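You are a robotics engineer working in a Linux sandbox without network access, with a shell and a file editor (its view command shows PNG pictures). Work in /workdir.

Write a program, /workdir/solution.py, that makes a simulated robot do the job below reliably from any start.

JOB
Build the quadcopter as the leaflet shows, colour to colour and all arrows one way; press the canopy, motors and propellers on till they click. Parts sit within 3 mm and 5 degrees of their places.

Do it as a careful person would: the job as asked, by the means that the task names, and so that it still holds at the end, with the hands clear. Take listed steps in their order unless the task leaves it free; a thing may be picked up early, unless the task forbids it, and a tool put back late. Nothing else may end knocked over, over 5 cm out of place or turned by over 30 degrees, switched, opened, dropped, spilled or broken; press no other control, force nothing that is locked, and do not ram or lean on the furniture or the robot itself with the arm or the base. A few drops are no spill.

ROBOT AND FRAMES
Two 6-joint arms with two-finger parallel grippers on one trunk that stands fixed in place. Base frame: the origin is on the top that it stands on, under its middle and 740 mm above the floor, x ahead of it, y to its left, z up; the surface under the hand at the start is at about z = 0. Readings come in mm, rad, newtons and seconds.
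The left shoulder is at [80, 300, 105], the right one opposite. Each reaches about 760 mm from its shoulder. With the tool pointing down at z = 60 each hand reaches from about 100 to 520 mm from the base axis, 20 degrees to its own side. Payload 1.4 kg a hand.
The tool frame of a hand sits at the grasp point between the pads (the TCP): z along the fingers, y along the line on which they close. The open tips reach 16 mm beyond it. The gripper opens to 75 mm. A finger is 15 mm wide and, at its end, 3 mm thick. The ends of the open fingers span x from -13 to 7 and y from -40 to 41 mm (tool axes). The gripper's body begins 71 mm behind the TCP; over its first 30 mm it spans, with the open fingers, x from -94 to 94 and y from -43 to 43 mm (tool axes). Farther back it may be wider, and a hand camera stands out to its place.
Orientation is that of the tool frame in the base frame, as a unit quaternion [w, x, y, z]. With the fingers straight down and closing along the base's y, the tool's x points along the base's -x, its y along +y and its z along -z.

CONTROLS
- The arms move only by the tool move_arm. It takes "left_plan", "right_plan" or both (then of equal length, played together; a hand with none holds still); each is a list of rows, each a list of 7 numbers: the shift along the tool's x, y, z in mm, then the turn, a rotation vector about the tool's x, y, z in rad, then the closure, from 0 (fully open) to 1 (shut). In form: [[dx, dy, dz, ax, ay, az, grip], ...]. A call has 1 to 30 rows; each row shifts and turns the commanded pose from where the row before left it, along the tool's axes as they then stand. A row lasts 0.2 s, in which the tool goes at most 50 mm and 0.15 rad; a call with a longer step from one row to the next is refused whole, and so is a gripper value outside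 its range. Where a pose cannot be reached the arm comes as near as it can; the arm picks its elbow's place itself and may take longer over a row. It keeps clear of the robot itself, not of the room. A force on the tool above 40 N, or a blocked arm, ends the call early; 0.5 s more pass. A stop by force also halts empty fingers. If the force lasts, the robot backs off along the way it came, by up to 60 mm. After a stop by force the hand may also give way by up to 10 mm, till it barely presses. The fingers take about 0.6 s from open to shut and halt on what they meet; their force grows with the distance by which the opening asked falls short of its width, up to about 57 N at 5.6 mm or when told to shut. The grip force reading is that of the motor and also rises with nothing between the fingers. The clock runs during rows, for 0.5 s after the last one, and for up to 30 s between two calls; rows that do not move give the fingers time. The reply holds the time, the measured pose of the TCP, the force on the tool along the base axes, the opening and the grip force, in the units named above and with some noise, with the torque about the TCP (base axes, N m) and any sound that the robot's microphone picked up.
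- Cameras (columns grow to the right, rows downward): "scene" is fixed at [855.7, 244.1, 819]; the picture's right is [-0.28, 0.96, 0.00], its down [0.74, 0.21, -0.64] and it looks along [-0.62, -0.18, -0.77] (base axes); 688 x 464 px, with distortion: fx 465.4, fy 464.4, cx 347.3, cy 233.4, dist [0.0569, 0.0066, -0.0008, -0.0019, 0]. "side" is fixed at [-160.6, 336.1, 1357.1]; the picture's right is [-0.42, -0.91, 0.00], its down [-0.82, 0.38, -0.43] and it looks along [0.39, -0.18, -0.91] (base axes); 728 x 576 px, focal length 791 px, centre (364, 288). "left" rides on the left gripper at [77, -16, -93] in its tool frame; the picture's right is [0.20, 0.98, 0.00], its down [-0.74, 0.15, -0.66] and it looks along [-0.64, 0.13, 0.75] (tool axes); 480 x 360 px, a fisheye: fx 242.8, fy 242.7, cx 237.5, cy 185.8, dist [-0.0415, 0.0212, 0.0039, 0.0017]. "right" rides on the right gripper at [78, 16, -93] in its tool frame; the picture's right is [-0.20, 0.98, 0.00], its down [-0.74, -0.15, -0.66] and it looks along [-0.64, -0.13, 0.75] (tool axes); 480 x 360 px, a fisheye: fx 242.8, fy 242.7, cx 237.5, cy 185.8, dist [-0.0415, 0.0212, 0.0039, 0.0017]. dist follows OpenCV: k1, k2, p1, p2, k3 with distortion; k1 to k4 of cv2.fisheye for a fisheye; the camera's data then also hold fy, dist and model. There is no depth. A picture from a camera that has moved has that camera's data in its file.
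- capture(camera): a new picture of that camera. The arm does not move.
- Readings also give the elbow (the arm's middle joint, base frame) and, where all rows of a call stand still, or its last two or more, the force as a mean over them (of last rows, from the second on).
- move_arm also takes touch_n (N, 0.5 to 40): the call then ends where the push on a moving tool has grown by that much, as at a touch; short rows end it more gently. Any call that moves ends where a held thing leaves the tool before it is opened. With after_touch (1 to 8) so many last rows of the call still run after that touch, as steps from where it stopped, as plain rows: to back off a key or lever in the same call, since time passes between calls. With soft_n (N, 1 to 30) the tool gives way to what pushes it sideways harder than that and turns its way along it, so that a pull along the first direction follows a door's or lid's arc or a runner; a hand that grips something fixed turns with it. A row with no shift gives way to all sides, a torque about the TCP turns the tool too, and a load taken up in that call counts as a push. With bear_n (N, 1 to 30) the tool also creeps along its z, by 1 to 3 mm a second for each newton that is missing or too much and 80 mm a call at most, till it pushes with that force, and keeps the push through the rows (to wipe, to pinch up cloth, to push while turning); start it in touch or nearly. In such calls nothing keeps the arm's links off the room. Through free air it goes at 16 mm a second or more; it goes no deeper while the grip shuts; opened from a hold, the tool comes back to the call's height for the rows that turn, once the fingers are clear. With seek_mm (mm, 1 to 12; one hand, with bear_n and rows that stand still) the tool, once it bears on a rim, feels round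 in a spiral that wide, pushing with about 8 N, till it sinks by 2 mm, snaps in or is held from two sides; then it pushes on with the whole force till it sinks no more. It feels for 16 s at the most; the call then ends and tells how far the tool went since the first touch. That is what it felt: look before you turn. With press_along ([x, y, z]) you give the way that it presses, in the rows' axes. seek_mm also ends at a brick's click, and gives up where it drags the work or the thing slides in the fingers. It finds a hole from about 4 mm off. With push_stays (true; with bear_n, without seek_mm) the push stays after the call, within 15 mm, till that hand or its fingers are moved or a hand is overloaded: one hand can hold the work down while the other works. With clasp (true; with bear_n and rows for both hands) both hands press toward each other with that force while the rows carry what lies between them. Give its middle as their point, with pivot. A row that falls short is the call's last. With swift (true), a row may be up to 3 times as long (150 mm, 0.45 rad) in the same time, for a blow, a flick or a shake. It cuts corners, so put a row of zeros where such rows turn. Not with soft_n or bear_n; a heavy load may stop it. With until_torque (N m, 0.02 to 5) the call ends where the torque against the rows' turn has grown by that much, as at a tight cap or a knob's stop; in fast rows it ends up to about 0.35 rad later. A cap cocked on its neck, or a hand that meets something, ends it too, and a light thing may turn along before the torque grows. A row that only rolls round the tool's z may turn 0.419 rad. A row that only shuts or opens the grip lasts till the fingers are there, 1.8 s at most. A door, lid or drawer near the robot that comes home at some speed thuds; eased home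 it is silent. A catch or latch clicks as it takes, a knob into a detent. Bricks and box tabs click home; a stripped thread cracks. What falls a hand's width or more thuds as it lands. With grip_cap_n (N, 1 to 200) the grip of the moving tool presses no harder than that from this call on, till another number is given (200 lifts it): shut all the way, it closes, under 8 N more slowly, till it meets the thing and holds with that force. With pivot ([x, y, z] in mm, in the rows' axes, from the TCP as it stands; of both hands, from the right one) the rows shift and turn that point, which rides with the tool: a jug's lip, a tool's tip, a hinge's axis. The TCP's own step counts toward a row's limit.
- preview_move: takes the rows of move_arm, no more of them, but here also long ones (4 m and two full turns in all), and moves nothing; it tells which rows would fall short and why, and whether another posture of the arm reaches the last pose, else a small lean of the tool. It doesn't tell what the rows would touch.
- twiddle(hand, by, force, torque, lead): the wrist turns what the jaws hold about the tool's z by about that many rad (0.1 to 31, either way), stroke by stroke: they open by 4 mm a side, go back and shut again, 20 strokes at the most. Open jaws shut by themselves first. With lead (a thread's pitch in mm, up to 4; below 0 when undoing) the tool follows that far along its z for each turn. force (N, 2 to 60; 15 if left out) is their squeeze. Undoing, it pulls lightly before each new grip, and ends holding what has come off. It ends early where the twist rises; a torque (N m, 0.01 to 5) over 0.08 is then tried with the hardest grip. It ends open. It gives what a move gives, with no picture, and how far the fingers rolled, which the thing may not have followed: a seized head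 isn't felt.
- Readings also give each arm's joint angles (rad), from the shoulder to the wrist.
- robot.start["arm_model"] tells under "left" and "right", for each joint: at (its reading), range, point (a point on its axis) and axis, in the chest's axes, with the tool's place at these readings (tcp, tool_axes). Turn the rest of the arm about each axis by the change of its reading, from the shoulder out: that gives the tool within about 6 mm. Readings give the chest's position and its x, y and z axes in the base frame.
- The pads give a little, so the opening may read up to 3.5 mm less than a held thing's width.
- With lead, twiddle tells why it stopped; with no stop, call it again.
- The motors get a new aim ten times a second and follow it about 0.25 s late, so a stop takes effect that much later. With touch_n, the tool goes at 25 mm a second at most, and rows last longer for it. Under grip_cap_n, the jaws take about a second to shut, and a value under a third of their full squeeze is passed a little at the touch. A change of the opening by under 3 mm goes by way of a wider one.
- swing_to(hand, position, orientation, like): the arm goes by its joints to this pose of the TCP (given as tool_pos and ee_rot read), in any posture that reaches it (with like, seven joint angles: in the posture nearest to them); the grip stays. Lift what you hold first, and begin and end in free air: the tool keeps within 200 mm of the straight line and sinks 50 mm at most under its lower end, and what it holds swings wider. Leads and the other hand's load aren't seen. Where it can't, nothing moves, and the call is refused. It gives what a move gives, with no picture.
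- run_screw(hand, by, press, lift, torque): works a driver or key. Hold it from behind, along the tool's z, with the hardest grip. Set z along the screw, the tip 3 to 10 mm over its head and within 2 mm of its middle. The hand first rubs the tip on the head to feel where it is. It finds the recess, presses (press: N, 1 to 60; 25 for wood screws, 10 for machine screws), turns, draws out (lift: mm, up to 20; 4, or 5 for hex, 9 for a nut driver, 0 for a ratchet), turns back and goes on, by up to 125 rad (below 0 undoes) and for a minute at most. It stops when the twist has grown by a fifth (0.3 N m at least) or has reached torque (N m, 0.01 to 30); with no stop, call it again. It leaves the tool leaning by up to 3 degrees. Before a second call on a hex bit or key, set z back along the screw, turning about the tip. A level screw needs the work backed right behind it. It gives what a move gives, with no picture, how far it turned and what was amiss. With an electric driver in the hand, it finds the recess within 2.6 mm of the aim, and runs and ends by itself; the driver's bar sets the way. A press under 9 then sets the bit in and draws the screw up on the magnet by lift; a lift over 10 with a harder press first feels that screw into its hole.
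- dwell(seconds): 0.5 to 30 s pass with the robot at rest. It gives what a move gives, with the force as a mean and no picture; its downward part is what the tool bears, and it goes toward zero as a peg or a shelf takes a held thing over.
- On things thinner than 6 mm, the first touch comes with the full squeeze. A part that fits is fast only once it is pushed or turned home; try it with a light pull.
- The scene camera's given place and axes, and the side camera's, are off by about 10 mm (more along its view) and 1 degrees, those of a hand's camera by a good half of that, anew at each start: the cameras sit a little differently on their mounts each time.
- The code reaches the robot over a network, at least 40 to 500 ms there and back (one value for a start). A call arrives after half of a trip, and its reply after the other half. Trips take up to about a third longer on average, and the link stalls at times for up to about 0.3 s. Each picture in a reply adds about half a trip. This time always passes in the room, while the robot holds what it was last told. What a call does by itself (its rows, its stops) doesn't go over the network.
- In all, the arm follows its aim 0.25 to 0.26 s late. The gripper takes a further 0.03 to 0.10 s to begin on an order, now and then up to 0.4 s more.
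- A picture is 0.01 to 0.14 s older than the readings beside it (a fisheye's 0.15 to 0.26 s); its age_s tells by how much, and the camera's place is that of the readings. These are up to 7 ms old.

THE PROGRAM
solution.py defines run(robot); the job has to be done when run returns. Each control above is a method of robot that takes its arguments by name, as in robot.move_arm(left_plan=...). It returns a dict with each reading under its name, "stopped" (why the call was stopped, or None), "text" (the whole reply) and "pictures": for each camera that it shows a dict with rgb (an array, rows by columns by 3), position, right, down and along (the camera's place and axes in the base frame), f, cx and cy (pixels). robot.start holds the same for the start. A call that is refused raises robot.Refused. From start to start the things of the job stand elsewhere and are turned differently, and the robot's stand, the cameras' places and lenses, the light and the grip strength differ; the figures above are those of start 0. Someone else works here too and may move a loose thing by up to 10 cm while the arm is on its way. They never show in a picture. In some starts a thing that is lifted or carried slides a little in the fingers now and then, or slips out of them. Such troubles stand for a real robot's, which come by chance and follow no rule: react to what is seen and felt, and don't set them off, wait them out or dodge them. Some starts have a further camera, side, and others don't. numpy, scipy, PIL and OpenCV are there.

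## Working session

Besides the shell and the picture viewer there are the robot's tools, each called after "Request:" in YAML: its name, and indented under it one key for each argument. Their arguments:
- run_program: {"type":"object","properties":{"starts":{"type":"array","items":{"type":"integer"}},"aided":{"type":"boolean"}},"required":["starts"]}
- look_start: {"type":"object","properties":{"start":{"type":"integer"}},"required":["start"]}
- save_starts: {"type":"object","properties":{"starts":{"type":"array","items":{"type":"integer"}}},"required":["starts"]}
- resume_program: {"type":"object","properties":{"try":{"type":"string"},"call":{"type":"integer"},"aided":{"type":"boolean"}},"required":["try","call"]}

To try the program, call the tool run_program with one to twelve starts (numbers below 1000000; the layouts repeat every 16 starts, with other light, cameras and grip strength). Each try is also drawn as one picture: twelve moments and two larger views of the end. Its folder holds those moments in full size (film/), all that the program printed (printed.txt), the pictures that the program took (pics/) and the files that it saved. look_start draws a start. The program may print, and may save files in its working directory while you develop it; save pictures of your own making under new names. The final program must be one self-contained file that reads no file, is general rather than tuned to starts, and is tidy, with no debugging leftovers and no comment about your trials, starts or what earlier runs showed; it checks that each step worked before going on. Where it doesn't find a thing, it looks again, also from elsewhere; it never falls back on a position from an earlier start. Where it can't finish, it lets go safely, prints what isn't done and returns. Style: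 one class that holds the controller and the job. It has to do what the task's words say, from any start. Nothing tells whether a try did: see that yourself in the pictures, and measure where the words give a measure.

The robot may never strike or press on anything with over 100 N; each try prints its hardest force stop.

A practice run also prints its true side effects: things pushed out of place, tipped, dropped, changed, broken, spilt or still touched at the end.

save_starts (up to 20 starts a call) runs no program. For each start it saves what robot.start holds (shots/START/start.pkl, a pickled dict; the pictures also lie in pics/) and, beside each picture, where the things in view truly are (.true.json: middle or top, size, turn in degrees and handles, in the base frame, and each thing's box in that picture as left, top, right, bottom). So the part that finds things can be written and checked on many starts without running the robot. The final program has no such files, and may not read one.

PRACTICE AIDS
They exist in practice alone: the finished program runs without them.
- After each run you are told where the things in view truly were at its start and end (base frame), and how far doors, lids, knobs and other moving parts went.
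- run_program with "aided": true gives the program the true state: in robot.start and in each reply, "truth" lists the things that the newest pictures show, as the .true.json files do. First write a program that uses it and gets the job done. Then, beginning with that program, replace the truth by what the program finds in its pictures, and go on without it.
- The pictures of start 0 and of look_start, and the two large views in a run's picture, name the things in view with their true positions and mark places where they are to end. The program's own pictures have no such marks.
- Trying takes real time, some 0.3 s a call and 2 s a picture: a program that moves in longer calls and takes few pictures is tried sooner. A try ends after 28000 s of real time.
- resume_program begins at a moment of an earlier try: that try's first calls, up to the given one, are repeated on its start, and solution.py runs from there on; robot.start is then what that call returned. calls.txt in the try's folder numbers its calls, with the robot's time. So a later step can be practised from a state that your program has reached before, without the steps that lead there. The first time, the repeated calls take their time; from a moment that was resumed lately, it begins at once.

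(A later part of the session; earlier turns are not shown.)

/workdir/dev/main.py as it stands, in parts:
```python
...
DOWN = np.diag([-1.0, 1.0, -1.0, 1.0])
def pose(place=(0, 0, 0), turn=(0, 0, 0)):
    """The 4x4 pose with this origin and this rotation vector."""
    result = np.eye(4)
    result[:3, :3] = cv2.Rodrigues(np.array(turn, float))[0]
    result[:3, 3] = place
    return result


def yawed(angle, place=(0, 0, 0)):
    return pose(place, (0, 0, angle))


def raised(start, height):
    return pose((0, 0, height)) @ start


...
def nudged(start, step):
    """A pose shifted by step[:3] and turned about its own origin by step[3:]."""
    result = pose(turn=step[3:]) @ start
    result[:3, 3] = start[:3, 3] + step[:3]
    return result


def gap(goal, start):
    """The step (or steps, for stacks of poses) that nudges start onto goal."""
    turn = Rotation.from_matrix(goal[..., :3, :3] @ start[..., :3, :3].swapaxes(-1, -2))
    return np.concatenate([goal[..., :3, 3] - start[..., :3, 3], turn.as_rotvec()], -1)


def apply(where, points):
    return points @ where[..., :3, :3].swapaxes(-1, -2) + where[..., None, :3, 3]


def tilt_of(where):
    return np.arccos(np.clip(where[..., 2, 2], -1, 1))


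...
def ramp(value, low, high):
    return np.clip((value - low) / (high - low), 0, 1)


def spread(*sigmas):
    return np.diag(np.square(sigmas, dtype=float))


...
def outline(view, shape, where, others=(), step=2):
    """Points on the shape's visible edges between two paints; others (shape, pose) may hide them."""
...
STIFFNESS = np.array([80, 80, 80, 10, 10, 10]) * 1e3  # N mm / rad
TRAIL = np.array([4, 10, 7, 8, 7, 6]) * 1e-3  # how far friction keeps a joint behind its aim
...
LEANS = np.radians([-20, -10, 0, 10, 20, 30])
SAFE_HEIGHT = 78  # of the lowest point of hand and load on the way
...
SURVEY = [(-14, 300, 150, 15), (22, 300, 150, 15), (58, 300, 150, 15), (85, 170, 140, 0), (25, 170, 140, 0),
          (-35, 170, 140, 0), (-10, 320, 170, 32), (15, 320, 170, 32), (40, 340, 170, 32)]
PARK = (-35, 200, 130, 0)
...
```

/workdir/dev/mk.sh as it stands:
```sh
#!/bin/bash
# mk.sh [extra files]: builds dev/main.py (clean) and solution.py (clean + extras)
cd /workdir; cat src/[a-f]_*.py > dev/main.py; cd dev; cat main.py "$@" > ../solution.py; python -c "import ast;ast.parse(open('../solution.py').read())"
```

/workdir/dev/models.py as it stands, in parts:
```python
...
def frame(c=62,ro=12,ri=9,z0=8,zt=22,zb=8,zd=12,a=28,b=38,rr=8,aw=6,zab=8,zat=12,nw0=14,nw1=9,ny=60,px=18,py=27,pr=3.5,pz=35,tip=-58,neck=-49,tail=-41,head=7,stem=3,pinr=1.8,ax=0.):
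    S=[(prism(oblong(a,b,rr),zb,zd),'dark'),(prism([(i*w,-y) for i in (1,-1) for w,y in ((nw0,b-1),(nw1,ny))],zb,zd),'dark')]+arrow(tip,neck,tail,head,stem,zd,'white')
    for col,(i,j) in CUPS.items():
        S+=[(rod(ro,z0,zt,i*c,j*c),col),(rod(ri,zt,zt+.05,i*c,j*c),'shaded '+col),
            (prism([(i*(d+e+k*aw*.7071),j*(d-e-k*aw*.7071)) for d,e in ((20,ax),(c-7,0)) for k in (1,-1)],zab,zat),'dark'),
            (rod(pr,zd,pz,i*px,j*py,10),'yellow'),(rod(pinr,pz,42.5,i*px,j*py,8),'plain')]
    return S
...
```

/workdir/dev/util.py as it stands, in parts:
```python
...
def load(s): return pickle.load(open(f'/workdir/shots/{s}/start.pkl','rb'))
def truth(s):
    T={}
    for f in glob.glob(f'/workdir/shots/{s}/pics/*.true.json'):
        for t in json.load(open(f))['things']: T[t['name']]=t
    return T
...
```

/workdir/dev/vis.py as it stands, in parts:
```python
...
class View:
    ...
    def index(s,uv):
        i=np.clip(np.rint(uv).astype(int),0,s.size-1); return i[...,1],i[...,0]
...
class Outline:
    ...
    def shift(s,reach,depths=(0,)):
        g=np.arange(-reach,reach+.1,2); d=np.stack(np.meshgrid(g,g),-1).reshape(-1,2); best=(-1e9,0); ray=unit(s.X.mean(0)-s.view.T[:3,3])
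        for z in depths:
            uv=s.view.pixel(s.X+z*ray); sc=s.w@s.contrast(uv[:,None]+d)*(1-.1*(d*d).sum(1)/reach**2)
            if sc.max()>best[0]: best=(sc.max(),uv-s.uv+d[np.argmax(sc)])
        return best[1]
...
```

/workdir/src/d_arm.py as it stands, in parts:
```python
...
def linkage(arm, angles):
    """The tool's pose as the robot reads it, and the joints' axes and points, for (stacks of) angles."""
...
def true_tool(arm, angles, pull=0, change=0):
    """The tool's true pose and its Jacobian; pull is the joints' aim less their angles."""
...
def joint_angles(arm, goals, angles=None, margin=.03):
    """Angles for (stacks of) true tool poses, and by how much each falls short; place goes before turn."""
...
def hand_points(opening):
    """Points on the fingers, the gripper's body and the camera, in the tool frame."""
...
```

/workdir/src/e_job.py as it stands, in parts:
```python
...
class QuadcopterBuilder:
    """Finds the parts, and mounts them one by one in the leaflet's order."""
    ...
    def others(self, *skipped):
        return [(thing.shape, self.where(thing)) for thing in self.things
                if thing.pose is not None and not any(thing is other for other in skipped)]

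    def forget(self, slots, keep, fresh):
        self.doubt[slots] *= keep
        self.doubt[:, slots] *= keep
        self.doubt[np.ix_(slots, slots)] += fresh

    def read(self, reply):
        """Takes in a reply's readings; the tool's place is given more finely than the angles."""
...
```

View /workdir/v/a.png

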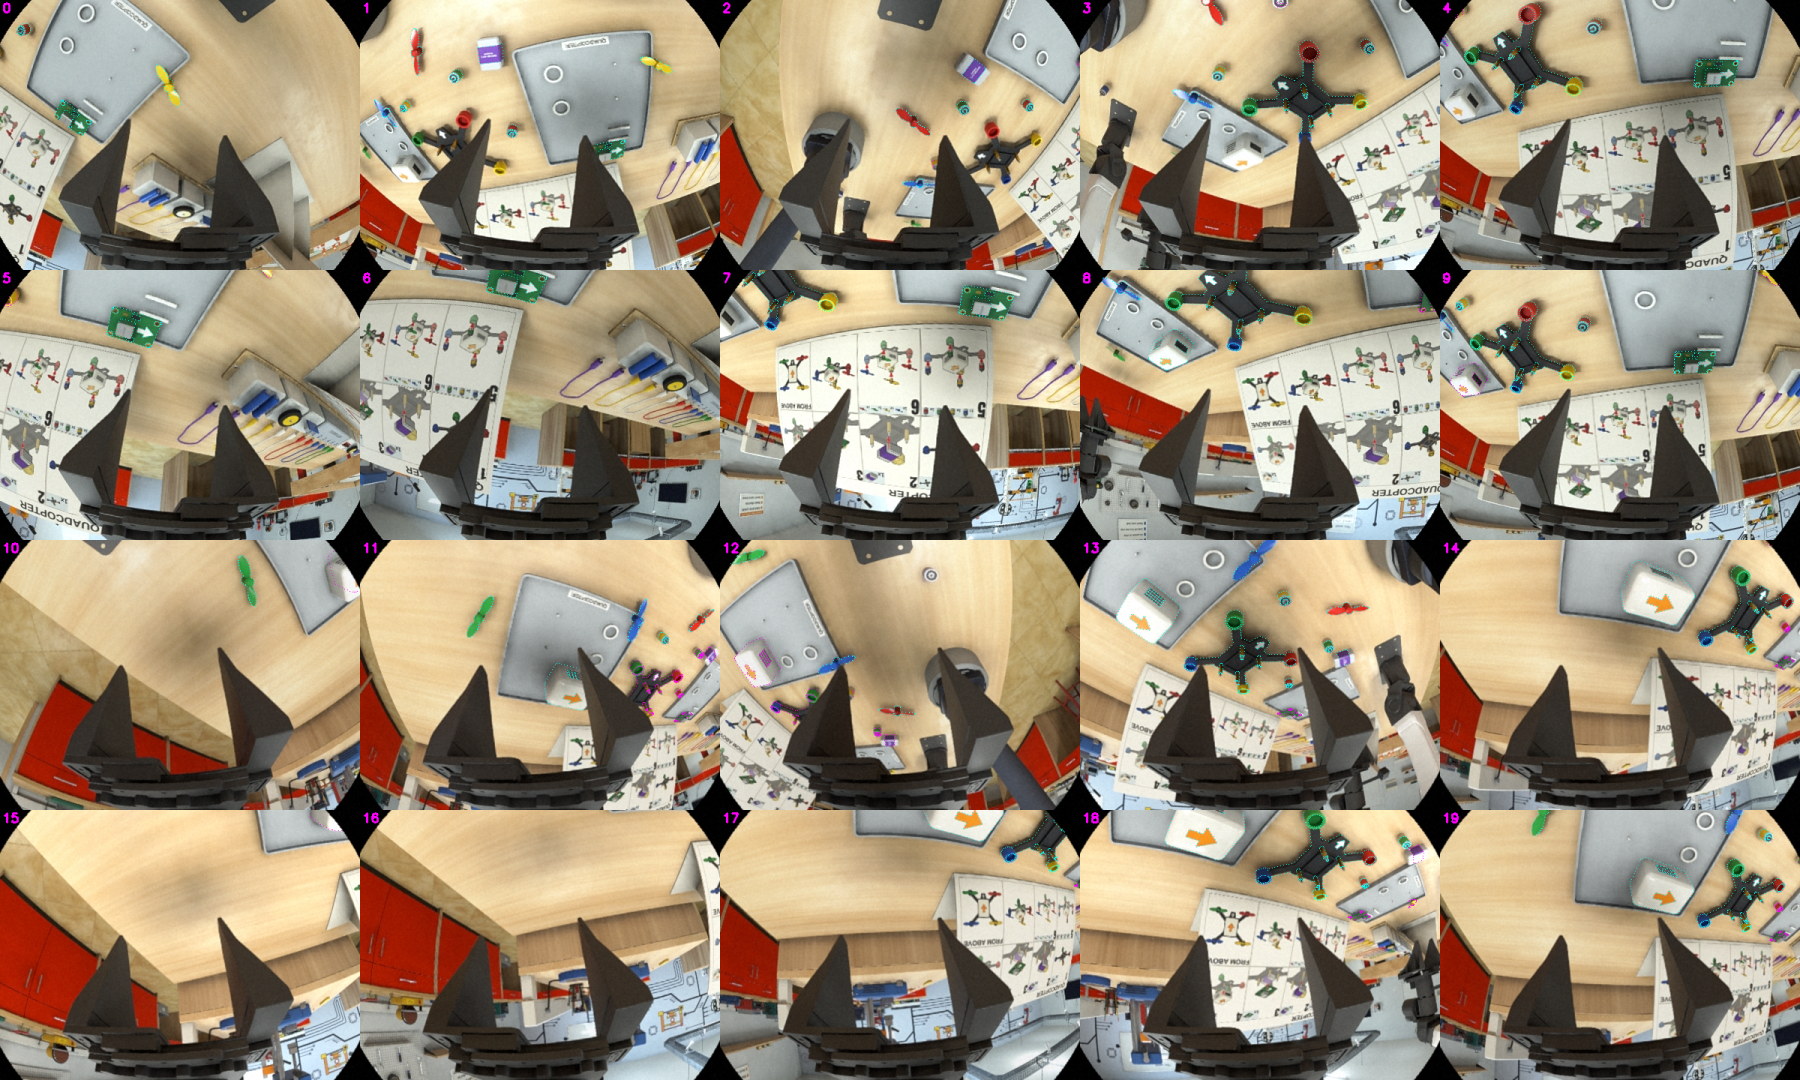

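```bash
cd /workdir/src; cat > f_move.py <<'E'

    # ------------------------------------------------------------------------ moving

    def send(self, arm, aims, rest=1):
        """Plays joint aims as rows, then rests for some rows; returns the robot's words."""
        aims = np.clip(np.vstack([arm.aim, *aims, *[aims[-1]] * rest]), arm.low + .004, arm.high - .004)
        tools = linkage(arm, aims)[0]
        rows = np.c_[gap(inv(tools[:-1]) @ tools[1:], pose()), np.full(len(aims) - 1, arm.grip)]
        words = ""
        for first in range(0, len(rows), 30):
            reply = self.robot.move_arm(**{arm.name + "_plan": rows[first:first + 30].tolist()})
            self.read(reply)
            words += reply["text"]
            if reply["stopped"] or "short" in reply["text"]:
                arm.aim = arm.angles.copy()
                raise RuntimeError(f"the {arm.name} arm stopped: {reply['stopped'] or 'a row fell short'}")
        arm.aim = aims[-1]
        return words

    def follow(self, arm, corners, stride=40, rest=1):
        """Goes through these joint angles, aiming ahead by as much as friction holds each joint back."""
        aims, angles, aim = [], arm.angles, arm.aim
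        for corner in corners:
            way = np.sign(corner - angles) * (np.abs(corner - angles) > .002)
            goal = corner + arm.bias + arm.trail * way
            tools = linkage(arm, np.linspace(aim, goal, 9))[0]
            need = 8 * (norm(gap(tools[1:], tools[:-1]).reshape(-1, 2, 3), axis=2) / [stride, .14]).max()
            aims += list(np.linspace(aim, goal, int(need) + 2)[1:])
            angles, aim = corner, goal
        return self.send(arm, aims, rest), way

    def learn_friction(self, arm, way):
        surprise = np.clip(arm.aim - arm.angles - arm.bias - arm.trail * way, -.015, .015) * np.abs(way)
        arm.bias += .2 * surprise
        arm.trail = np.clip(arm.trail + .1 * surprise * way, .3 * TRAIL, 2 * TRAIL)

    def move(self, arm, goal, stride=12, rest=1):
        """Takes the tool straight to a pose nearby."""
        start = self.tool(arm)
        step = gap(goal, start)
        line = [nudged(start, share * step) for share in np.linspace(0, 1, int(norm(step[:3]) / 24) + 2)[1:]]
        return self.follow(arm, joint_angles(arm, np.array(line), np.tile(arm.angles, (len(line), 1)), .015)[0], stride, rest)

    def settle(self, arm, goal, within=1.2):
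        for _ in range(4):
            self.learn_friction(arm, self.move(arm, goal)[1])
            if norm(gap(goal, self.tool(arm))[:3]) < within:
                break

    def aloft(self, arm, angles):
        """Angles at which hand and load have risen straight up to the safe height."""
        tool, points = true_tool(arm, angles)[0], hand_points(75)
        if arm.load:
            points = np.vstack([points, apply(arm.load.local, arm.load.shape.corners)])
        return joint_angles(arm, raised(tool, max(SAFE_HEIGHT - apply(tool, points)[:, 2].min(), 0)), angles)[0]

    def drawn_in(self, arm, angles):
        """Angles at which the hand has drawn back from the leaflet ahead and from the mast between the arms."""
        inward = -arm.side * arm.axes[0, 2]
        angles = np.r_[inward * min(inward * angles[0], 1), angles[1:]]
        tool = true_tool(arm, angles)[0]
        out = tool[:2, 3] - arm.points[0, :2]
        tool[:2, 3] -= out * max(tool[0, 3] - 310, 0) / max(out[0], 1)
        return joint_angles(arm, tool, angles)[0]

    def travel(self, arm, goal):
        """Goes up and over everything to a pose, or to the safe height above it."""
        start, end = self.aloft(arm, arm.angles), self.aloft(arm, joint_angles(arm, goal)[0])
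        corners = [start, end]
        if abs(end[0] - start[0]) > .2 or abs(end[5] - start[5]) > .5:
            across = np.linspace(self.drawn_in(arm, start), self.drawn_in(arm, end), 3)
            corners[1:1] = [self.aloft(arm, angles) for angles in across]
        corners = [a for a, b in zip(corners, corners[1:]) if norm(a - b) > .02 < norm(a - arm.angles)] + [end]
        self.learn_friction(arm, self.follow(arm, corners, rest=2)[1])

    def rise(self, arm):
        self.move(arm, true_tool(arm, self.aloft(arm, arm.angles))[0])

    def station(self, arm, turn, reach, height, lean, roll=0):
        turn, lean, roll = np.radians([-arm.side * turn, lean, roll])
        return yawed(turn, (*arm.points[0, :2], height)) @ pose((reach, 0, 0), (0, -lean, 0)) @ DOWN @ yawed(roll)

    def park(self, arm):
        if norm(gap(self.station(arm, *PARK), self.tool(arm))[:3]) > 40:
            self.travel(arm, self.station(arm, *PARK))

    def take_turn(self, arm):
        for other in self.arms:
            if other is not arm:
                self.park(other)

    def set_fingers(self, arm, opening):
        arm.grip = float(np.clip(1 - opening / 75, 0, 1))
        self.send(arm, [arm.aim], 3)

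    # ------------------------------------------------------------------------ planning

    def grasps(self, part, turns):
        """Tool poses on a part, by turn round it and by lean."""
        return np.array([[yawed(turn, part.at) @ pose((0, 0, 6 * abs(np.sin(lean))), (0, -lean, 0)) @ DOWN @ pose((0, 0, -16))
                          for lean in LEANS] for turn in turns])

    def seat(self, part, turn=0):
        return self.frame.pose @ yawed(turn, (*part.place, part.seat))

    def cost(self, arm, tools, part):
        """How awkward each of these tool poses is; infinite where it is out of reach or touches something."""
        angles, short = joint_angles(arm, np.array([tools, raised(tools, 25)]), margin=.05)
        cost = np.where(short.max(0) < .2, .1 * angles[0, ..., 5] ** 2 + 3 * (np.pi - tilt_of(tools)) ** 2, np.inf)
        cost += ramp(np.minimum(angles - arm.low, arm.high - angles).min((0, -1)), .15, .05) + ramp(angles[1, ..., 2], .6, .2)
        usable = np.isfinite(cost)
        points = apply(tools[usable], hand_points(min(part.width + 14, 75)))
        x, y, z = np.moveaxis(points, -1, 0)
        room = np.minimum(np.hypot(x, y) - np.where(z < 90, 62, 38), z + 3)
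        room = np.minimum(room, norm(points[..., :2] - arm.points[0, :2], axis=-1) - 55)
        for shape, where in self.others(part):
            local = apply(inv(where), points)
            near = ((local > shape.corners.min(0) - 8) & (local < shape.corners.max(0) + 8)).all(-1)
            outside = np.maximum.reduceat(local[near] @ shape.planes[:, :3].T + shape.planes[:, 3], shape.first, 1)
            room[near] = np.minimum(room[near], outside.min(1))
        cost[usable] += np.where(room.min(1) > -1, 2 * ramp(room.min(1), 7, -1) ** 2, np.inf)
        cost[usable] += np.maximum((x - .3 * z).max(1) - np.maximum(tools[usable][:, 0, 3] + 40, 420), 0) / 25
        return cost

    def plan(self, part):
        """The easiest arm and grasp that serve both where the part lies and at its seat."""
        plans = []
        for arm in self.arms:
            grasps = self.grasps(part, part.grips)
            cost = self.cost(arm, part.pose @ grasps, part)
            if len(part.alike) > 1:
                cost += self.cost(arm, self.seat(part) @ self.grasps(part, part.grips[0] + part.alike), part).min(0)
            else:
                cost += self.cost(arm, self.seat(part) @ grasps, part)
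            plans.append((cost.min(), arm, grasps.reshape(-1, 4, 4)[cost.argmin()]))
        return min(plans, key=lambda plan: plan[0])

    # ------------------------------------------------------------------------ the steps

    def survey(self):
        for arm in self.arms:
            self.take_turn(arm)
            for station in SURVEY[:6]:
                self.travel(arm, self.station(arm, *station))
                self.look(arm)

    def pick(self, arm, part, grasp):
        self.take_turn(arm)
        arm.grip = 0.0
        self.travel(arm, part.pose @ grasp)
        if part.name not in self.look(arm).seen:
            raise RuntimeError(f"the {part.name} is not where it was")
        above = part.shape.corners[:, 2].max() - part.at[2] + 10
        self.settle(arm, raised(part.pose @ grasp, above), 4)
        if part.name not in self.look(arm).seen:
            raise RuntimeError(f"the {part.name} is not where it was")
        self.set_fingers(arm, part.width + 14)
        self.settle(arm, part.pose @ grasp)
        self.set_fingers(arm, 0)
        if abs(arm.opening - part.width + 1.5) > 3.5:
            self.set_fingers(arm, part.width + 14)
            raise RuntimeError(f"the fingers missed the {part.name}")
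        slip = gap(inv(self.tool(arm)) @ part.pose, inv(grasp)) * [1, 0, 1, 0, 1, 0]
        part.local, part.doubt = nudged(inv(grasp), slip), spread(1.5, .4, .7, .03, .03, .1)
        part.carrier, arm.load = arm, part
        self.rise(arm)
        if part.name not in self.look(arm).seen:
            raise RuntimeError(f"the {part.name} is not in the hand")

    def line_up(self, arm, part, goal):
        """Trims the wrist till a swing of the shoulder alone takes the part to goal; returns that swing."""
        joints, ways = [1, 3, 4, 5], np.zeros(6)
        for count in range(8):
            tool, jacobian = true_tool(arm, arm.angles)
            held = self.where(part)
            jacobian[:3] += np.cross(jacobian[3:].T, held[:3, 3] - tool[:3, 3]).T
            step = np.zeros(6)
            if len(part.alike) > 2:
                step[joints[:3]] = solve(jacobian[:3, joints[:3]], gap(goal, held)[:3])
            else:
                step[joints] = solve(jacobian[np.ix_([0, 1, 2, 5], joints)], gap(goal, held)[[0, 1, 2, 5]])
            off = np.abs(step) > np.array([9, 9, 9, .0013, .0018, .007]) * (1 + count / 8)
            if not off.any() or count == 7:
                return step[1]
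            fresh = off & (ways == 0)
            ways[fresh] = np.sign(step[fresh])
            aim = np.where(fresh, arm.angles + arm.bias + arm.trail * ways, arm.aim) + off * step
            back = aim - off * ways * (2 * arm.trail + .014)
            self.send(arm, [back, back, aim])

    def insert(self, arm, part):
        tools = np.array([self.seat(part, turn) @ inv(part.local) for turn in part.alike])
        turn = part.alike[self.cost(arm, tools, part).argmin()]
        depth = part.entry - part.seat
        self.travel(arm, self.seat(part, turn) @ inv(part.local))
        self.look(arm)
        self.settle(arm, raised(self.seat(part, turn), depth + 4) @ inv(part.local), 2)
        self.look(arm)
        swing = self.line_up(arm, part, raised(self.seat(part, turn), depth))
        aim = arm.aim.copy()
        aim[1] = arm.angles[1] + arm.bias[1] + arm.trail[1] + swing - 3 / true_tool(arm, arm.angles)[1][2, 1]
        self.send(arm, np.linspace(arm.aim, aim, 4)[1:])
        for _ in range(6):
            height = (self.where(part) - self.seat(part))[2, 3]
            self.move(arm, raised(self.seat(part, turn), max(height - 6, -4)) @ inv(part.local), 3)
            if (self.where(part) - self.seat(part))[2, 3] > height - 1:
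                break
        self.look(arm)
        for force in (8, 14, 20, 26) if part.clicks else ():
            push = true_tool(arm, arm.angles)[1][2] * -force / STIFFNESS
            if "click" in self.send(arm, np.linspace(arm.aim, arm.angles + arm.bias + push, 4)[1:]):
                break
        self.send(arm, np.linspace(arm.aim, arm.angles + arm.bias, 5)[1:])
        part.local = inv(self.frame.pose) @ self.where(part)
        part.carrier, arm.load, part.done = self.frame, None, True
        self.set_fingers(arm, part.width + 12)
        self.forget(self.frame.slots, 1, spread(2, 2, 0, 0, 0, .02))
        self.rise(arm)
        self.look(arm)

    def build(self):
        self.survey()
        for part in self.parts:
            for _ in range(2):
                try:
                    cost, arm, grasp = self.plan(part)
                    if cost < np.inf:
                        self.pick(arm, part, grasp)
                        self.insert(arm, part)
                    break
                except RuntimeError as trouble:
                    print(trouble)
                    if arm.load:
                        return
        for arm in self.arms:
            self.park(arm)


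def run(robot):
    QuadcopterBuilder(robot).build()
E
cat > ../dev/dbg.py <<'E'


# ======== practice-only logging ========
import sys, pickle, traceback
np.set_printoptions(precision=1, suppress=True, linewidth=250)
_D = np.array([1, 1, 1, 57.3, 57.3, 57.3]); _f = open('dbg.txt', 'w'); _S = Record(n=0, pics=0, log=[], fits=[], truth={})
def L(*a): print(*a, file=_f, flush=True)
class _Robot:
    def __init__(s, r): s.r = r; s.start = r.start; s.Refused = r.Refused
    def __getattr__(s, k):
        def call(**kw):
            _S.n += 1; r = getattr(s.r, k)(**kw); _S.last = r; _S.log.append((k, kw, r))
            if k == 'capture': _S.truth = {t['name']: t for t in r.get('truth') or []}
            return r
        return call
_fit = fit
def fit(view, shape, *a, **k):
    f = _fit(view, shape, *a, **k); _S.fits.append((shape, f)); return f
def _stack(): return '>'.join(f.name for f in traceback.extract_stack() if hasattr(QuadcopterBuilder, f.name) and f.name not in ('send', 'follow', 'build', 'look', 'mount'))
class _B(QuadcopterBuilder):
    def find_camera(s, arm, p):
        r = super().find_camera(arm, p); L('camera', arm.name, r, round(_S.fits[-1][1].score, 2), arm.camera[:3, 3]); return r
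    def send(s, arm, aims, *a, **k):
        try: return super().send(arm, aims, *a, **k)
        finally:
            r = _S.last; h = arm.name; x = ''
            if arm.load and s.frame.pose is not None:
                g = inv(s.seat(arm.load)) @ s.where(arm.load)
                if norm(g[:2, 3]) < 30: x = f'rel {g[:3, 3]} tilt {tilt_of(g) * 57.3:.1f} yaw {np.arctan2(g[1, 0], g[0, 0]) * 57.3:.1f}'
            extra = [l for l in r['text'].split('\n') if not l.startswith(('time_s', 'left_', 'right_', 'chest', 'left joints', 'right joints'))]
            if h + '_force' in r: L(_S.n, h[0], _stack(), s.tool(arm)[:3, 3], 'w', arm.opening, 'F', np.round(r[h + '_force']).astype(int), x, *extra)
    def look(s, arm, *a, **k):
        _S.fits.clear(); v = super().look(arm, *a, **k); im = cv2.resize(v.rgb[:300, :, ::-1].astype(np.uint8), None, fx=2, fy=2, interpolation=cv2.INTER_CUBIC); out = []
        for t in s.things:
            sc = [f for sh, f in _S.fits if sh is t.shape]
            if sc: f = max(sc, key=lambda f: f.score); out.append(f"{t.name[0] if any(t.place) else ''}{t.kind[:2]}{'' if t.name in v.seen else '?'}{int(f.score * 100)}{'L' * t.lost}")
            if t.pose is None: continue
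            for p in outline(v, t.shape, s.where(t), s.others(t), step=4).pixels: cv2.circle(im, (int(p[0] * 16 + 4), int(p[1] * 16 + 4)), 5, (255, 255, 0) if t.name in v.seen else (255, 0, 255), -1, cv2.LINE_AA, 3)
        cv2.imwrite(f'o{_S.n:04d}.jpg', im); L(_S.n, arm.name[0], _stack(), 'LOOK', *out)
        if arm.load: L('    local', arm.load.local[:3, 3], gap(arm.load.local, s.nominal)[3:] * 57.3, 'sd', np.sqrt(arm.load.doubt.diagonal()) * _D)
        p = getattr(s, 'cur', None); T = _S.truth
        if p and 'quadcopter frame' in T:
            for n, t in T.items():
                if n.endswith(p.name) and p.carrier is not None:
                    F = T['quadcopter frame']; G = inv(yawed(np.radians(F['yaw']), (*F['centre'][:2], 0)))
                    L('    TRUE', apply(G, np.array([t['centre']]))[0][:2] - p.place, t['foot_top_z'], 'tilt', t.get('tilt'), 'yaw', t['yaw'] - F['yaw'], 'frame', F['centre'], F['yaw'])
        return v
    def pick(s, arm, part, grasp, *a, **k):
        s.cur = part; s.nominal = inv(grasp); L('== PICK', part.name, arm.name, part.pose[:3, 3], 'tilt', round(tilt_of(part.pose) * 57.3, 1), 'lean', round(180 - tilt_of(grasp) * 57.3), 'q', joint_angles(arm, part.pose @ grasp)[0])
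        return super().pick(arm, part, grasp, *a, **k)
_print = print
def print(*a, **k):
    if 'file' not in k: _print('!!', *a, file=_f, flush=True); a = (_S.n, *a)
    _print(*a, **k)
def run(robot):
    try: _B(_Robot(robot)).build()
    finally: pickle.dump((robot.start, _S.log), open('log.pkl', 'wb'))
E
../dev/mk.sh dbg.py
```

```text
(no output)
```

Request:
run_program:
  starts: [5]
  aided: true

```text
start 5: the program crashed; ended at 43 s after 25 calls; force stops 0; side effects: none; picture: runs/006_start5/film.png
truly, at the start (base frame, mm): quadcopter frame middle [346.0, 7.0, 22.0], turned -13.0 degrees; flight battery middle [191.0, 196.0, 9.0], turned -176.0 degrees; flight board middle [390.0, 285.0, 19.0], turned -90.0 degrees; canopy middle [313.0, -221.0, 26.0], turned 162.0 degrees; red motor middle [466.0, 336.0, 15.0], turned -10.0 degrees; green motor middle [158.0, -31.0, 15.0], turned 19.0 degrees; yellow motor middle [209.0, 131.0, 15.0], turned -50.0 degrees; blue motor middle [176.0, -210.0, 15.0], turned -7.0 degrees; red propeller middle [337.0, 229.0, 12.0], turned 156.0 degrees; green propeller middle [239.0, -268.0, 12.0], turned -107.0 degrees; yellow propeller middle [333.0, 351.0, 9.0], turned 75.0 degrees; blue propeller middle [213.0, -47.0, 8.0], turned -125.0 degrees; first quadcopter tray middle [330.0, 245.0, 6.0], turned -90.0 degrees; second quadcopter tray middle [330.0, -205.0, 6.0], turned -90.0 degrees; purple plug middle [536.0, 451.0, 7.0], turned 90.0 degrees; purple plug middle [536.0, 509.0, 7.0], turned 90.0 degrees
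truly, at the end (base frame, mm): quadcopter frame middle [346.0, 7.0, 22.0], turned -13.0 degrees; flight battery middle [191.0, 196.0, 9.0], turned -176.0 degrees; flight board middle [390.0, 285.0, 19.0], turned -90.0 degrees; canopy middle [313.0, -221.0, 26.0], turned 162.0 degrees; red motor middle [466.0, 336.0, 15.0], turned -10.0 degrees; green motor middle [158.0, -31.0, 15.0], turned 19.0 degrees; yellow motor middle [209.0, 131.0, 15.0], turned -50.0 degrees; blue motor middle [176.0, -210.0, 15.0], turned -7.0 degrees; red propeller middle [337.0, 229.0, 12.0], turned 156.0 degrees; green propeller middle [239.0, -268.0, 12.0], turned -107.0 degrees; yellow propeller middle [333.0, 351.0, 9.0], turned 75.0 degrees; blue propeller middle [213.0, -47.0, 8.0], turned -125.0 degrees; first quadcopter tray middle [330.0, 245.0, 6.0], turned -90.0 degrees; second quadcopter tray middle [330.0, -205.0, 6.0], turned -90.0 degrees; purple plug middle [536.0, 451.0, 7.0], turned 90.0 degrees; purple plug middle [536.0, 509.0, 7.0], turned 90.0 degrees
Traceback (most recent call last):
  File "solution.py", line 954, in run
    try: _B(_Robot(robot)).build()
         ~~~~~~~~~~~~~~~~~~~~~~~^^
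  File "solution.py", line 884, in build
    cost, arm, grasp = self.plan(part)
                       ~~~~~~~~~^^^^^^
  File "solution.py", line 788, in plan
    cost = self.cost(arm, part.pose @ grasps, part)
  File "solution.py", line 766, in cost
    angles, short = joint_angles(arm, np.array([tools, raised(tools, 25)]), margin=.05)
                    ~~~~~~~~~~~~^^^^^^^^^^^^^^^^^^^^^^^^^^^^^^^^^^^^^^^^^^^^^^^^^^^^^^^
  File "solution.py", line 421, in joint_angles
    miss, free = gap(goals, tool) * scale, np.ones(angles.shape, bool)
                 ~~~^^^^^^^^^^^^^
  File "solution.py", line 51, in gap
    turn = Rotation.from_matrix(goal[..., :3, :3] @ start[..., :3, :3].swapaxes(-1, -2))
  File "scipy/spatial/transform/_rotation.pyx", line 1128, in scipy.spatial.transform._rotation.Rotation.from_matrix
ValueError: Expected `matrix` to have shape (3, 3) or (N, 3, 3), got (2, 2, 6, 3, 3)
```

```bash
cd /workdir; python - <<'E'
s=open('src/a_geom.py').read()
a=s.index("    turn = Rotation.from_matrix(goal"); b=s.index("\n\ndef apply")
s=s[:a]+'''    shift = goal[..., :3, 3] - start[..., :3, 3]
    turn = Rotation.from_matrix((goal[..., :3, :3] @ start[..., :3, :3].swapaxes(-1, -2)).reshape(-1, 3, 3))
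    return np.concatenate([shift, turn.as_rotvec().reshape(shift.shape)], -1)
'''+s[b:]
open('src/a_geom.py','w').write(s)
E
cd dev; cat > mock.py <<'E'
# kinematic dry run: perfect perception, checks plans and paths
import sys,time
import main as M
from main import *
from util import load,truth
np.set_printoptions(precision=1,suppress=True,linewidth=220)
LEAF={3:(538,137,-85),5:(609,8,-99),7:(597,-37,-96),6:(636,235,-85),10:(627,-136,-85),13:(574,-150,-87)}
try: LEAF.update(eval(open('leaf.txt').read()))
except OSError: pass
class Mock(QuadcopterBuilder):
    def __init__(s,n):
        s.n=n; s.calls=0; s.min={}; s.notes=[]; super().__init__(Record(start=load(n),Refused=OSError)); s.TR=truth(n)
        try: s.TR.update(eval(open(f'tr{n}.txt').read()))
        except OSError: pass
        for t in s.things:
            x=[x for k,x in s.TR.items() if k.endswith(t.name)]
            if not x: t.done=True; s.notes.append('-'+t.name); continue
            x=x[0]; t.pose=yawed(np.radians(x['yaw']),(*x['centre'][:2],x['centre'][2]-t.shape.corners[:,2].max()/2)); t.lost=False
            if x.get('tilt',0)>60: t.pose=yawed(np.radians(x['yaw']),x['centre'])@pose(turn=(np.pi/2,0,0))@pose((0,0,-8))
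    def find_camera(s,arm,p): arm.camera=pose((77,-16*arm.side,-93)); return True
    def look(s,arm,*a,**k): s.calls+=1; return Record(seen={t.name for t in s.things})
    def send(s,arm,aims,rest=1,**k):
        s.calls+=1; A=np.vstack([arm.aim,*aims]); T=linkage(arm,A)[0]; g=gap(T[1:],T[:-1])
        assert norm(g[:,:3],axis=1).max()<50 and norm(g[:,3:],axis=1).max()<.15,g
        who=sys._getframe(2).f_code.co_name
        if who in('travel',) or sys._getframe(3).f_code.co_name in ('settle','rise'):
            P=apply(true_tool(arm,A)[0],hand_points(int(75*(1-arm.grip)))).reshape(-1,3); d={'mast':(np.hypot(P[:,0],P[:,1])-np.where(P[:,2]<80,50,25)).min(),'x':(P[:,0]-.3*P[:,2]).max()*-1,'z':P[:,2].min()}
            if s.n in LEAF:
                x,y,a=LEAF[s.n]; Q=apply(inv(yawed(np.radians(a+90),(x,y,0))),P); d['leaf']=np.max([(-96+.3*Q[:,2]-Q[:,0])*.96,np.abs(Q[:,1])-210,Q[:,2]-265],0).min()
            for k,v in d.items(): s.min[k]=min(s.min.get(k,(1e9,)),(int(v),getattr(s,'cur','')+who[0]))
        arm.aim=A[-1]; arm.angles=np.clip(arm.angles,arm.aim-TRAIL,arm.aim+TRAIL); arm.opening=max(75*(1-arm.grip),getattr(s,'w',0)); return 'click'
    def pick(s,arm,part,grasp,*a):
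        s.w=part.width-1; s.cur=part.name[0]+part.kind[:2]; s.notes.append(f'{s.cur}:{arm.name[0]}{180-tilt_of(grasp)*57.3:.0f}'); super().pick(arm,part,grasp,*a)
    def insert(s,arm,part):
        super().insert(arm,part); part.local=yawed(np.arctan2(part.local[1,0],part.local[0,0]),(*part.place,part.seat))
if __name__=='__main__':
  for n in [int(a) for a in sys.argv[1:]] or range(16):
    t0=time.time(); B=Mock(n); B.parts=[p for p in B.parts if not p.done]; B.build(); print(n,f'{time.time()-t0:.0f}s',B.calls,*B.notes,B.min,'UNDONE',[p.name for p in B.parts if not p.done])
E
./mk.sh dbg.py; export OMP_NUM_THREADS=1; python mock.py
```

```text
0 2s 303 bba:l-0 bbo:l10 cca:l-0 rmo:l-0 gmo:r30 ymo:l10 bmo:r-0 rpr:l10 gpr:l10 ypr:l10 bpr:r20 {'mast': (25, 't'), 'x': (-542, 'bbom'), 'z': (-7, 'gmom')} UNDONE []
1 2s 293 bba:l10 bbo:l-0 cca:r10 rmo:r-0 gmo:r-0 ymo:l-0 bmo:r-0 rpr:r-0 gpr:r-0 ypr:l20 bpr:r-0 {'mast': (25, 't'), 'x': (-537, 'bbam'), 'z': (-1, 'gprm')} UNDONE []
2 2s 281 bba:l10 bbo:l10 rmo:l10 gmo:r-0 ymo:l10 bmo:r-0 rpr:l-0 gpr:r10 ypr:l20 bpr:r20 {'mast': (25, 't'), 'x': (-512, 'gmom'), 'z': (0, 'gprm')} UNDONE ['canopy']
3 2s 297 bba:l-0 bbo:l-0 cca:l20 rmo:l-0 gmo:l-0 ymo:l-0 bmo:r-0 rpr:l-0 gpr:r-0 ypr:l-0 bpr:r10 {'mast': (25, 't'), 'x': (-436, 't'), 'z': (0, 'gprm'), 'leaf': (-7, 't')} UNDONE []
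4 2s 305 bba:l20 bbo:l10 cca:r10 rmo:l-0 gmo:r-0 ymo:l-0 bmo:r-0 rpr:r10 gpr:r-0 ypr:l-0 bpr:r-0 {'mast': (25, 't'), 'x': (-537, 'bbam'), 'z': (-2, 'bprm')} UNDONE []
5 2s 282 bba:l-0 bbo:l-0 rmo:l-0 gmo:r-0 ymo:l-0 bmo:l20 rpr:l-0 gpr:r-0 ypr:l-0 bpr:l10 {'mast': (25, 't'), 'x': (-495, 'rmom'), 'z': (-1, 'bprm'), 'leaf': (50, 'bprm')} UNDONE ['canopy']
6 2s 306 bba:l-0 bbo:l10 cca:l10 rmo:l-0 gmo:l-0 ymo:l10 bmo:l-0 rpr:l20 gpr:l-0 ypr:l20 bpr:r20 {'mast': (25, 't'), 'x': (-509, 'rprm'), 'z': (-1, 'bprm'), 'leaf': (12, 'rprm')} UNDONE []
7 2s 279 bba:l20 bbo:l-0 cca:r10 rmo:l-0 gmo:r-0 ymo:l-0 bmo:r10 gpr:r-0 ypr:l-0 bpr:r10 {'mast': (25, 't'), 'x': (-449, 'bprm'), 'z': (1, 'gprm'), 'leaf': (33, 'bprm')} UNDONE ['red propeller']
8 2s 318 bba:l-0 bbo:r10 cca:r10 rmo:l-0 gmo:r10 ymo:l-0 bmo:r-0 rpr:l-0 gpr:r-0 ypr:l10 bpr:r-0 {'mast': (25, 't'), 'x': (-530, 'rprm'), 'z': (-1, 'gprm')} UNDONE []
9 2s 245 bba:l-0 cca:l10 rmo:l-0 gmo:r10 ymo:l-0 bmo:l-0 rpr:l-0 gpr:r20 bpr:r20 {'mast': (25, 't'), 'x': (-486, 'ccam'), 'z': (0, 'bprm')} UNDONE ['board', 'yellow propeller']
10 2s 303 bba:l-0 bbo:l10 cca:r10 rmo:r10 gmo:r-0 ymo:l-0 bmo:r-0 rpr:l10 gpr:r20 ypr:l-0 bpr:r10 {'mast': (25, 't'), 'x': (-491, 'bbam'), 'z': (-1, 'gprm'), 'leaf': (35, 'bbom')} UNDONE []
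11 2s 269 bba:l-0 bbo:l-0 cca:l10 rmo:l-0 gmo:r30 ymo:l-0 bmo:l-0 gpr:l-0 ypr:l10 bpr:r10 {'mast': (-6, 'gmom'), 'x': (-440, 'bprt'), 'z': (-4, 'gmom')} UNDONE ['red propeller']
12 2s 305 bba:l-0 bbo:l-0 cca:r10 rmo:l10 gmo:r20 ymo:l-0 bmo:r20 rpr:l10 gpr:l10 ypr:l-0 bpr:r20 {'mast': (25, 't'), 'x': (-510, 'bmom'), 'z': (-2, 'gmom')} UNDONE []
13 2s 276 bbo:l10 cca:r-0 rmo:l-0 gmo:r-0 ymo:l10 bmo:r-0 rpr:l-0 gpr:r-0 ypr:l20 bpr:r-0 {'mast': (25, 'rprm'), 'x': (-554, 'yprm'), 'z': (-2, 'yprm'), 'leaf': (12, 'ymom')} UNDONE ['battery']
14 2s 306 bba:l10 bbo:r10 cca:r-0 rmo:l-0 gmo:l-0 ymo:l20 bmo:r10 rpr:l10 gpr:r-0 ypr:l20 bpr:r-0 {'mast': (25, 't'), 'x': (-498, 'bmom'), 'z': (-2, 'ymom')} UNDONE []
15 2s 285 bba:r10 bbo:r10 rmo:l30 gmo:r10 ymo:r20 bmo:r-0 rpr:r-0 gpr:r10 ypr:l30 bpr:r-0 {'mast': (25, 't'), 'x': (-525, 'yprm'), 'z': (-12, 'rmom')} UNDONE ['canopy']
```

Request:
run_program:
  starts: [5]
  aided: true

```text
start 5: the program ran to its end; ended at 563 s after 380 calls; force stops 0; side effects: none; picture: runs/007_start5/film.png
truly, at the start (base frame, mm): quadcopter frame middle [346.0, 7.0, 22.0], turned -13.0 degrees; flight battery middle [191.0, 196.0, 9.0], turned -176.0 degrees; flight board middle [390.0, 285.0, 19.0], turned -90.0 degrees; canopy middle [313.0, -221.0, 26.0], turned 162.0 degrees; red motor middle [466.0, 336.0, 15.0], turned -10.0 degrees; green motor middle [158.0, -31.0, 15.0], turned 19.0 degrees; yellow motor middle [209.0, 131.0, 15.0], turned -50.0 degrees; blue motor middle [176.0, -210.0, 15.0], turned -7.0 degrees; red propeller middle [337.0, 229.0, 12.0], turned 156.0 degrees; green propeller middle [239.0, -268.0, 12.0], turned -107.0 degrees; yellow propeller middle [333.0, 351.0, 9.0], turned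 75.0 degrees; blue propeller middle [213.0, -47.0, 8.0], turned -125.0 degrees; first quadcopter tray middle [330.0, 245.0, 6.0], turned -90.0 degrees; second quadcopter tray middle [330.0, -205.0, 6.0], turned -90.0 degrees; purple plug middle [536.0, 451.0, 7.0], turned 90.0 degrees; purple plug middle [536.0, 509.0, 7.0], turned 90.0 degrees
truly, at the end (base frame, mm): quadcopter frame middle [343.0, 7.0, 22.0], turned -12.0 degrees; flight battery middle [164.0, 257.0, 9.0], turned -177.0 degrees; flight board middle [343.0, 7.0, 43.0], turned -12.0 degrees; canopy middle [343.0, 7.0, 38.0], turned -12.0 degrees; red motor middle [270.0, -41.0, 31.0], turned -147.0 degrees; green motor middle [391.0, -66.0, 31.0], turned 24.0 degrees; yellow motor middle [295.0, 80.0, 31.0], turned -50.0 degrees; blue motor middle [416.0, 55.0, 31.0], turned 17.0 degrees; red propeller middle [270.0, -41.0, 46.0], turned 154.0 degrees; green propeller middle [391.0, -66.0, 46.0], turned -72.0 degrees; yellow propeller middle [295.0, 80.0, 46.0], turned -42.0 degrees; blue propeller middle [416.0, 55.0, 46.0], turned -56.0 degrees; first quadcopter tray middle [330.0, 245.0, 6.0], turned -90.0 degrees; second quadcopter tray middle [330.0, -205.0, 6.0], turned -90.0 degrees; purple plug middle [536.0, 451.0, 7.0], turned 90.0 degrees; purple plug middle [536.0, 509.0, 7.0], turned 90.0 degrees
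28 the left arm stopped: a row fell short
31 the left arm stopped: a row fell short
```

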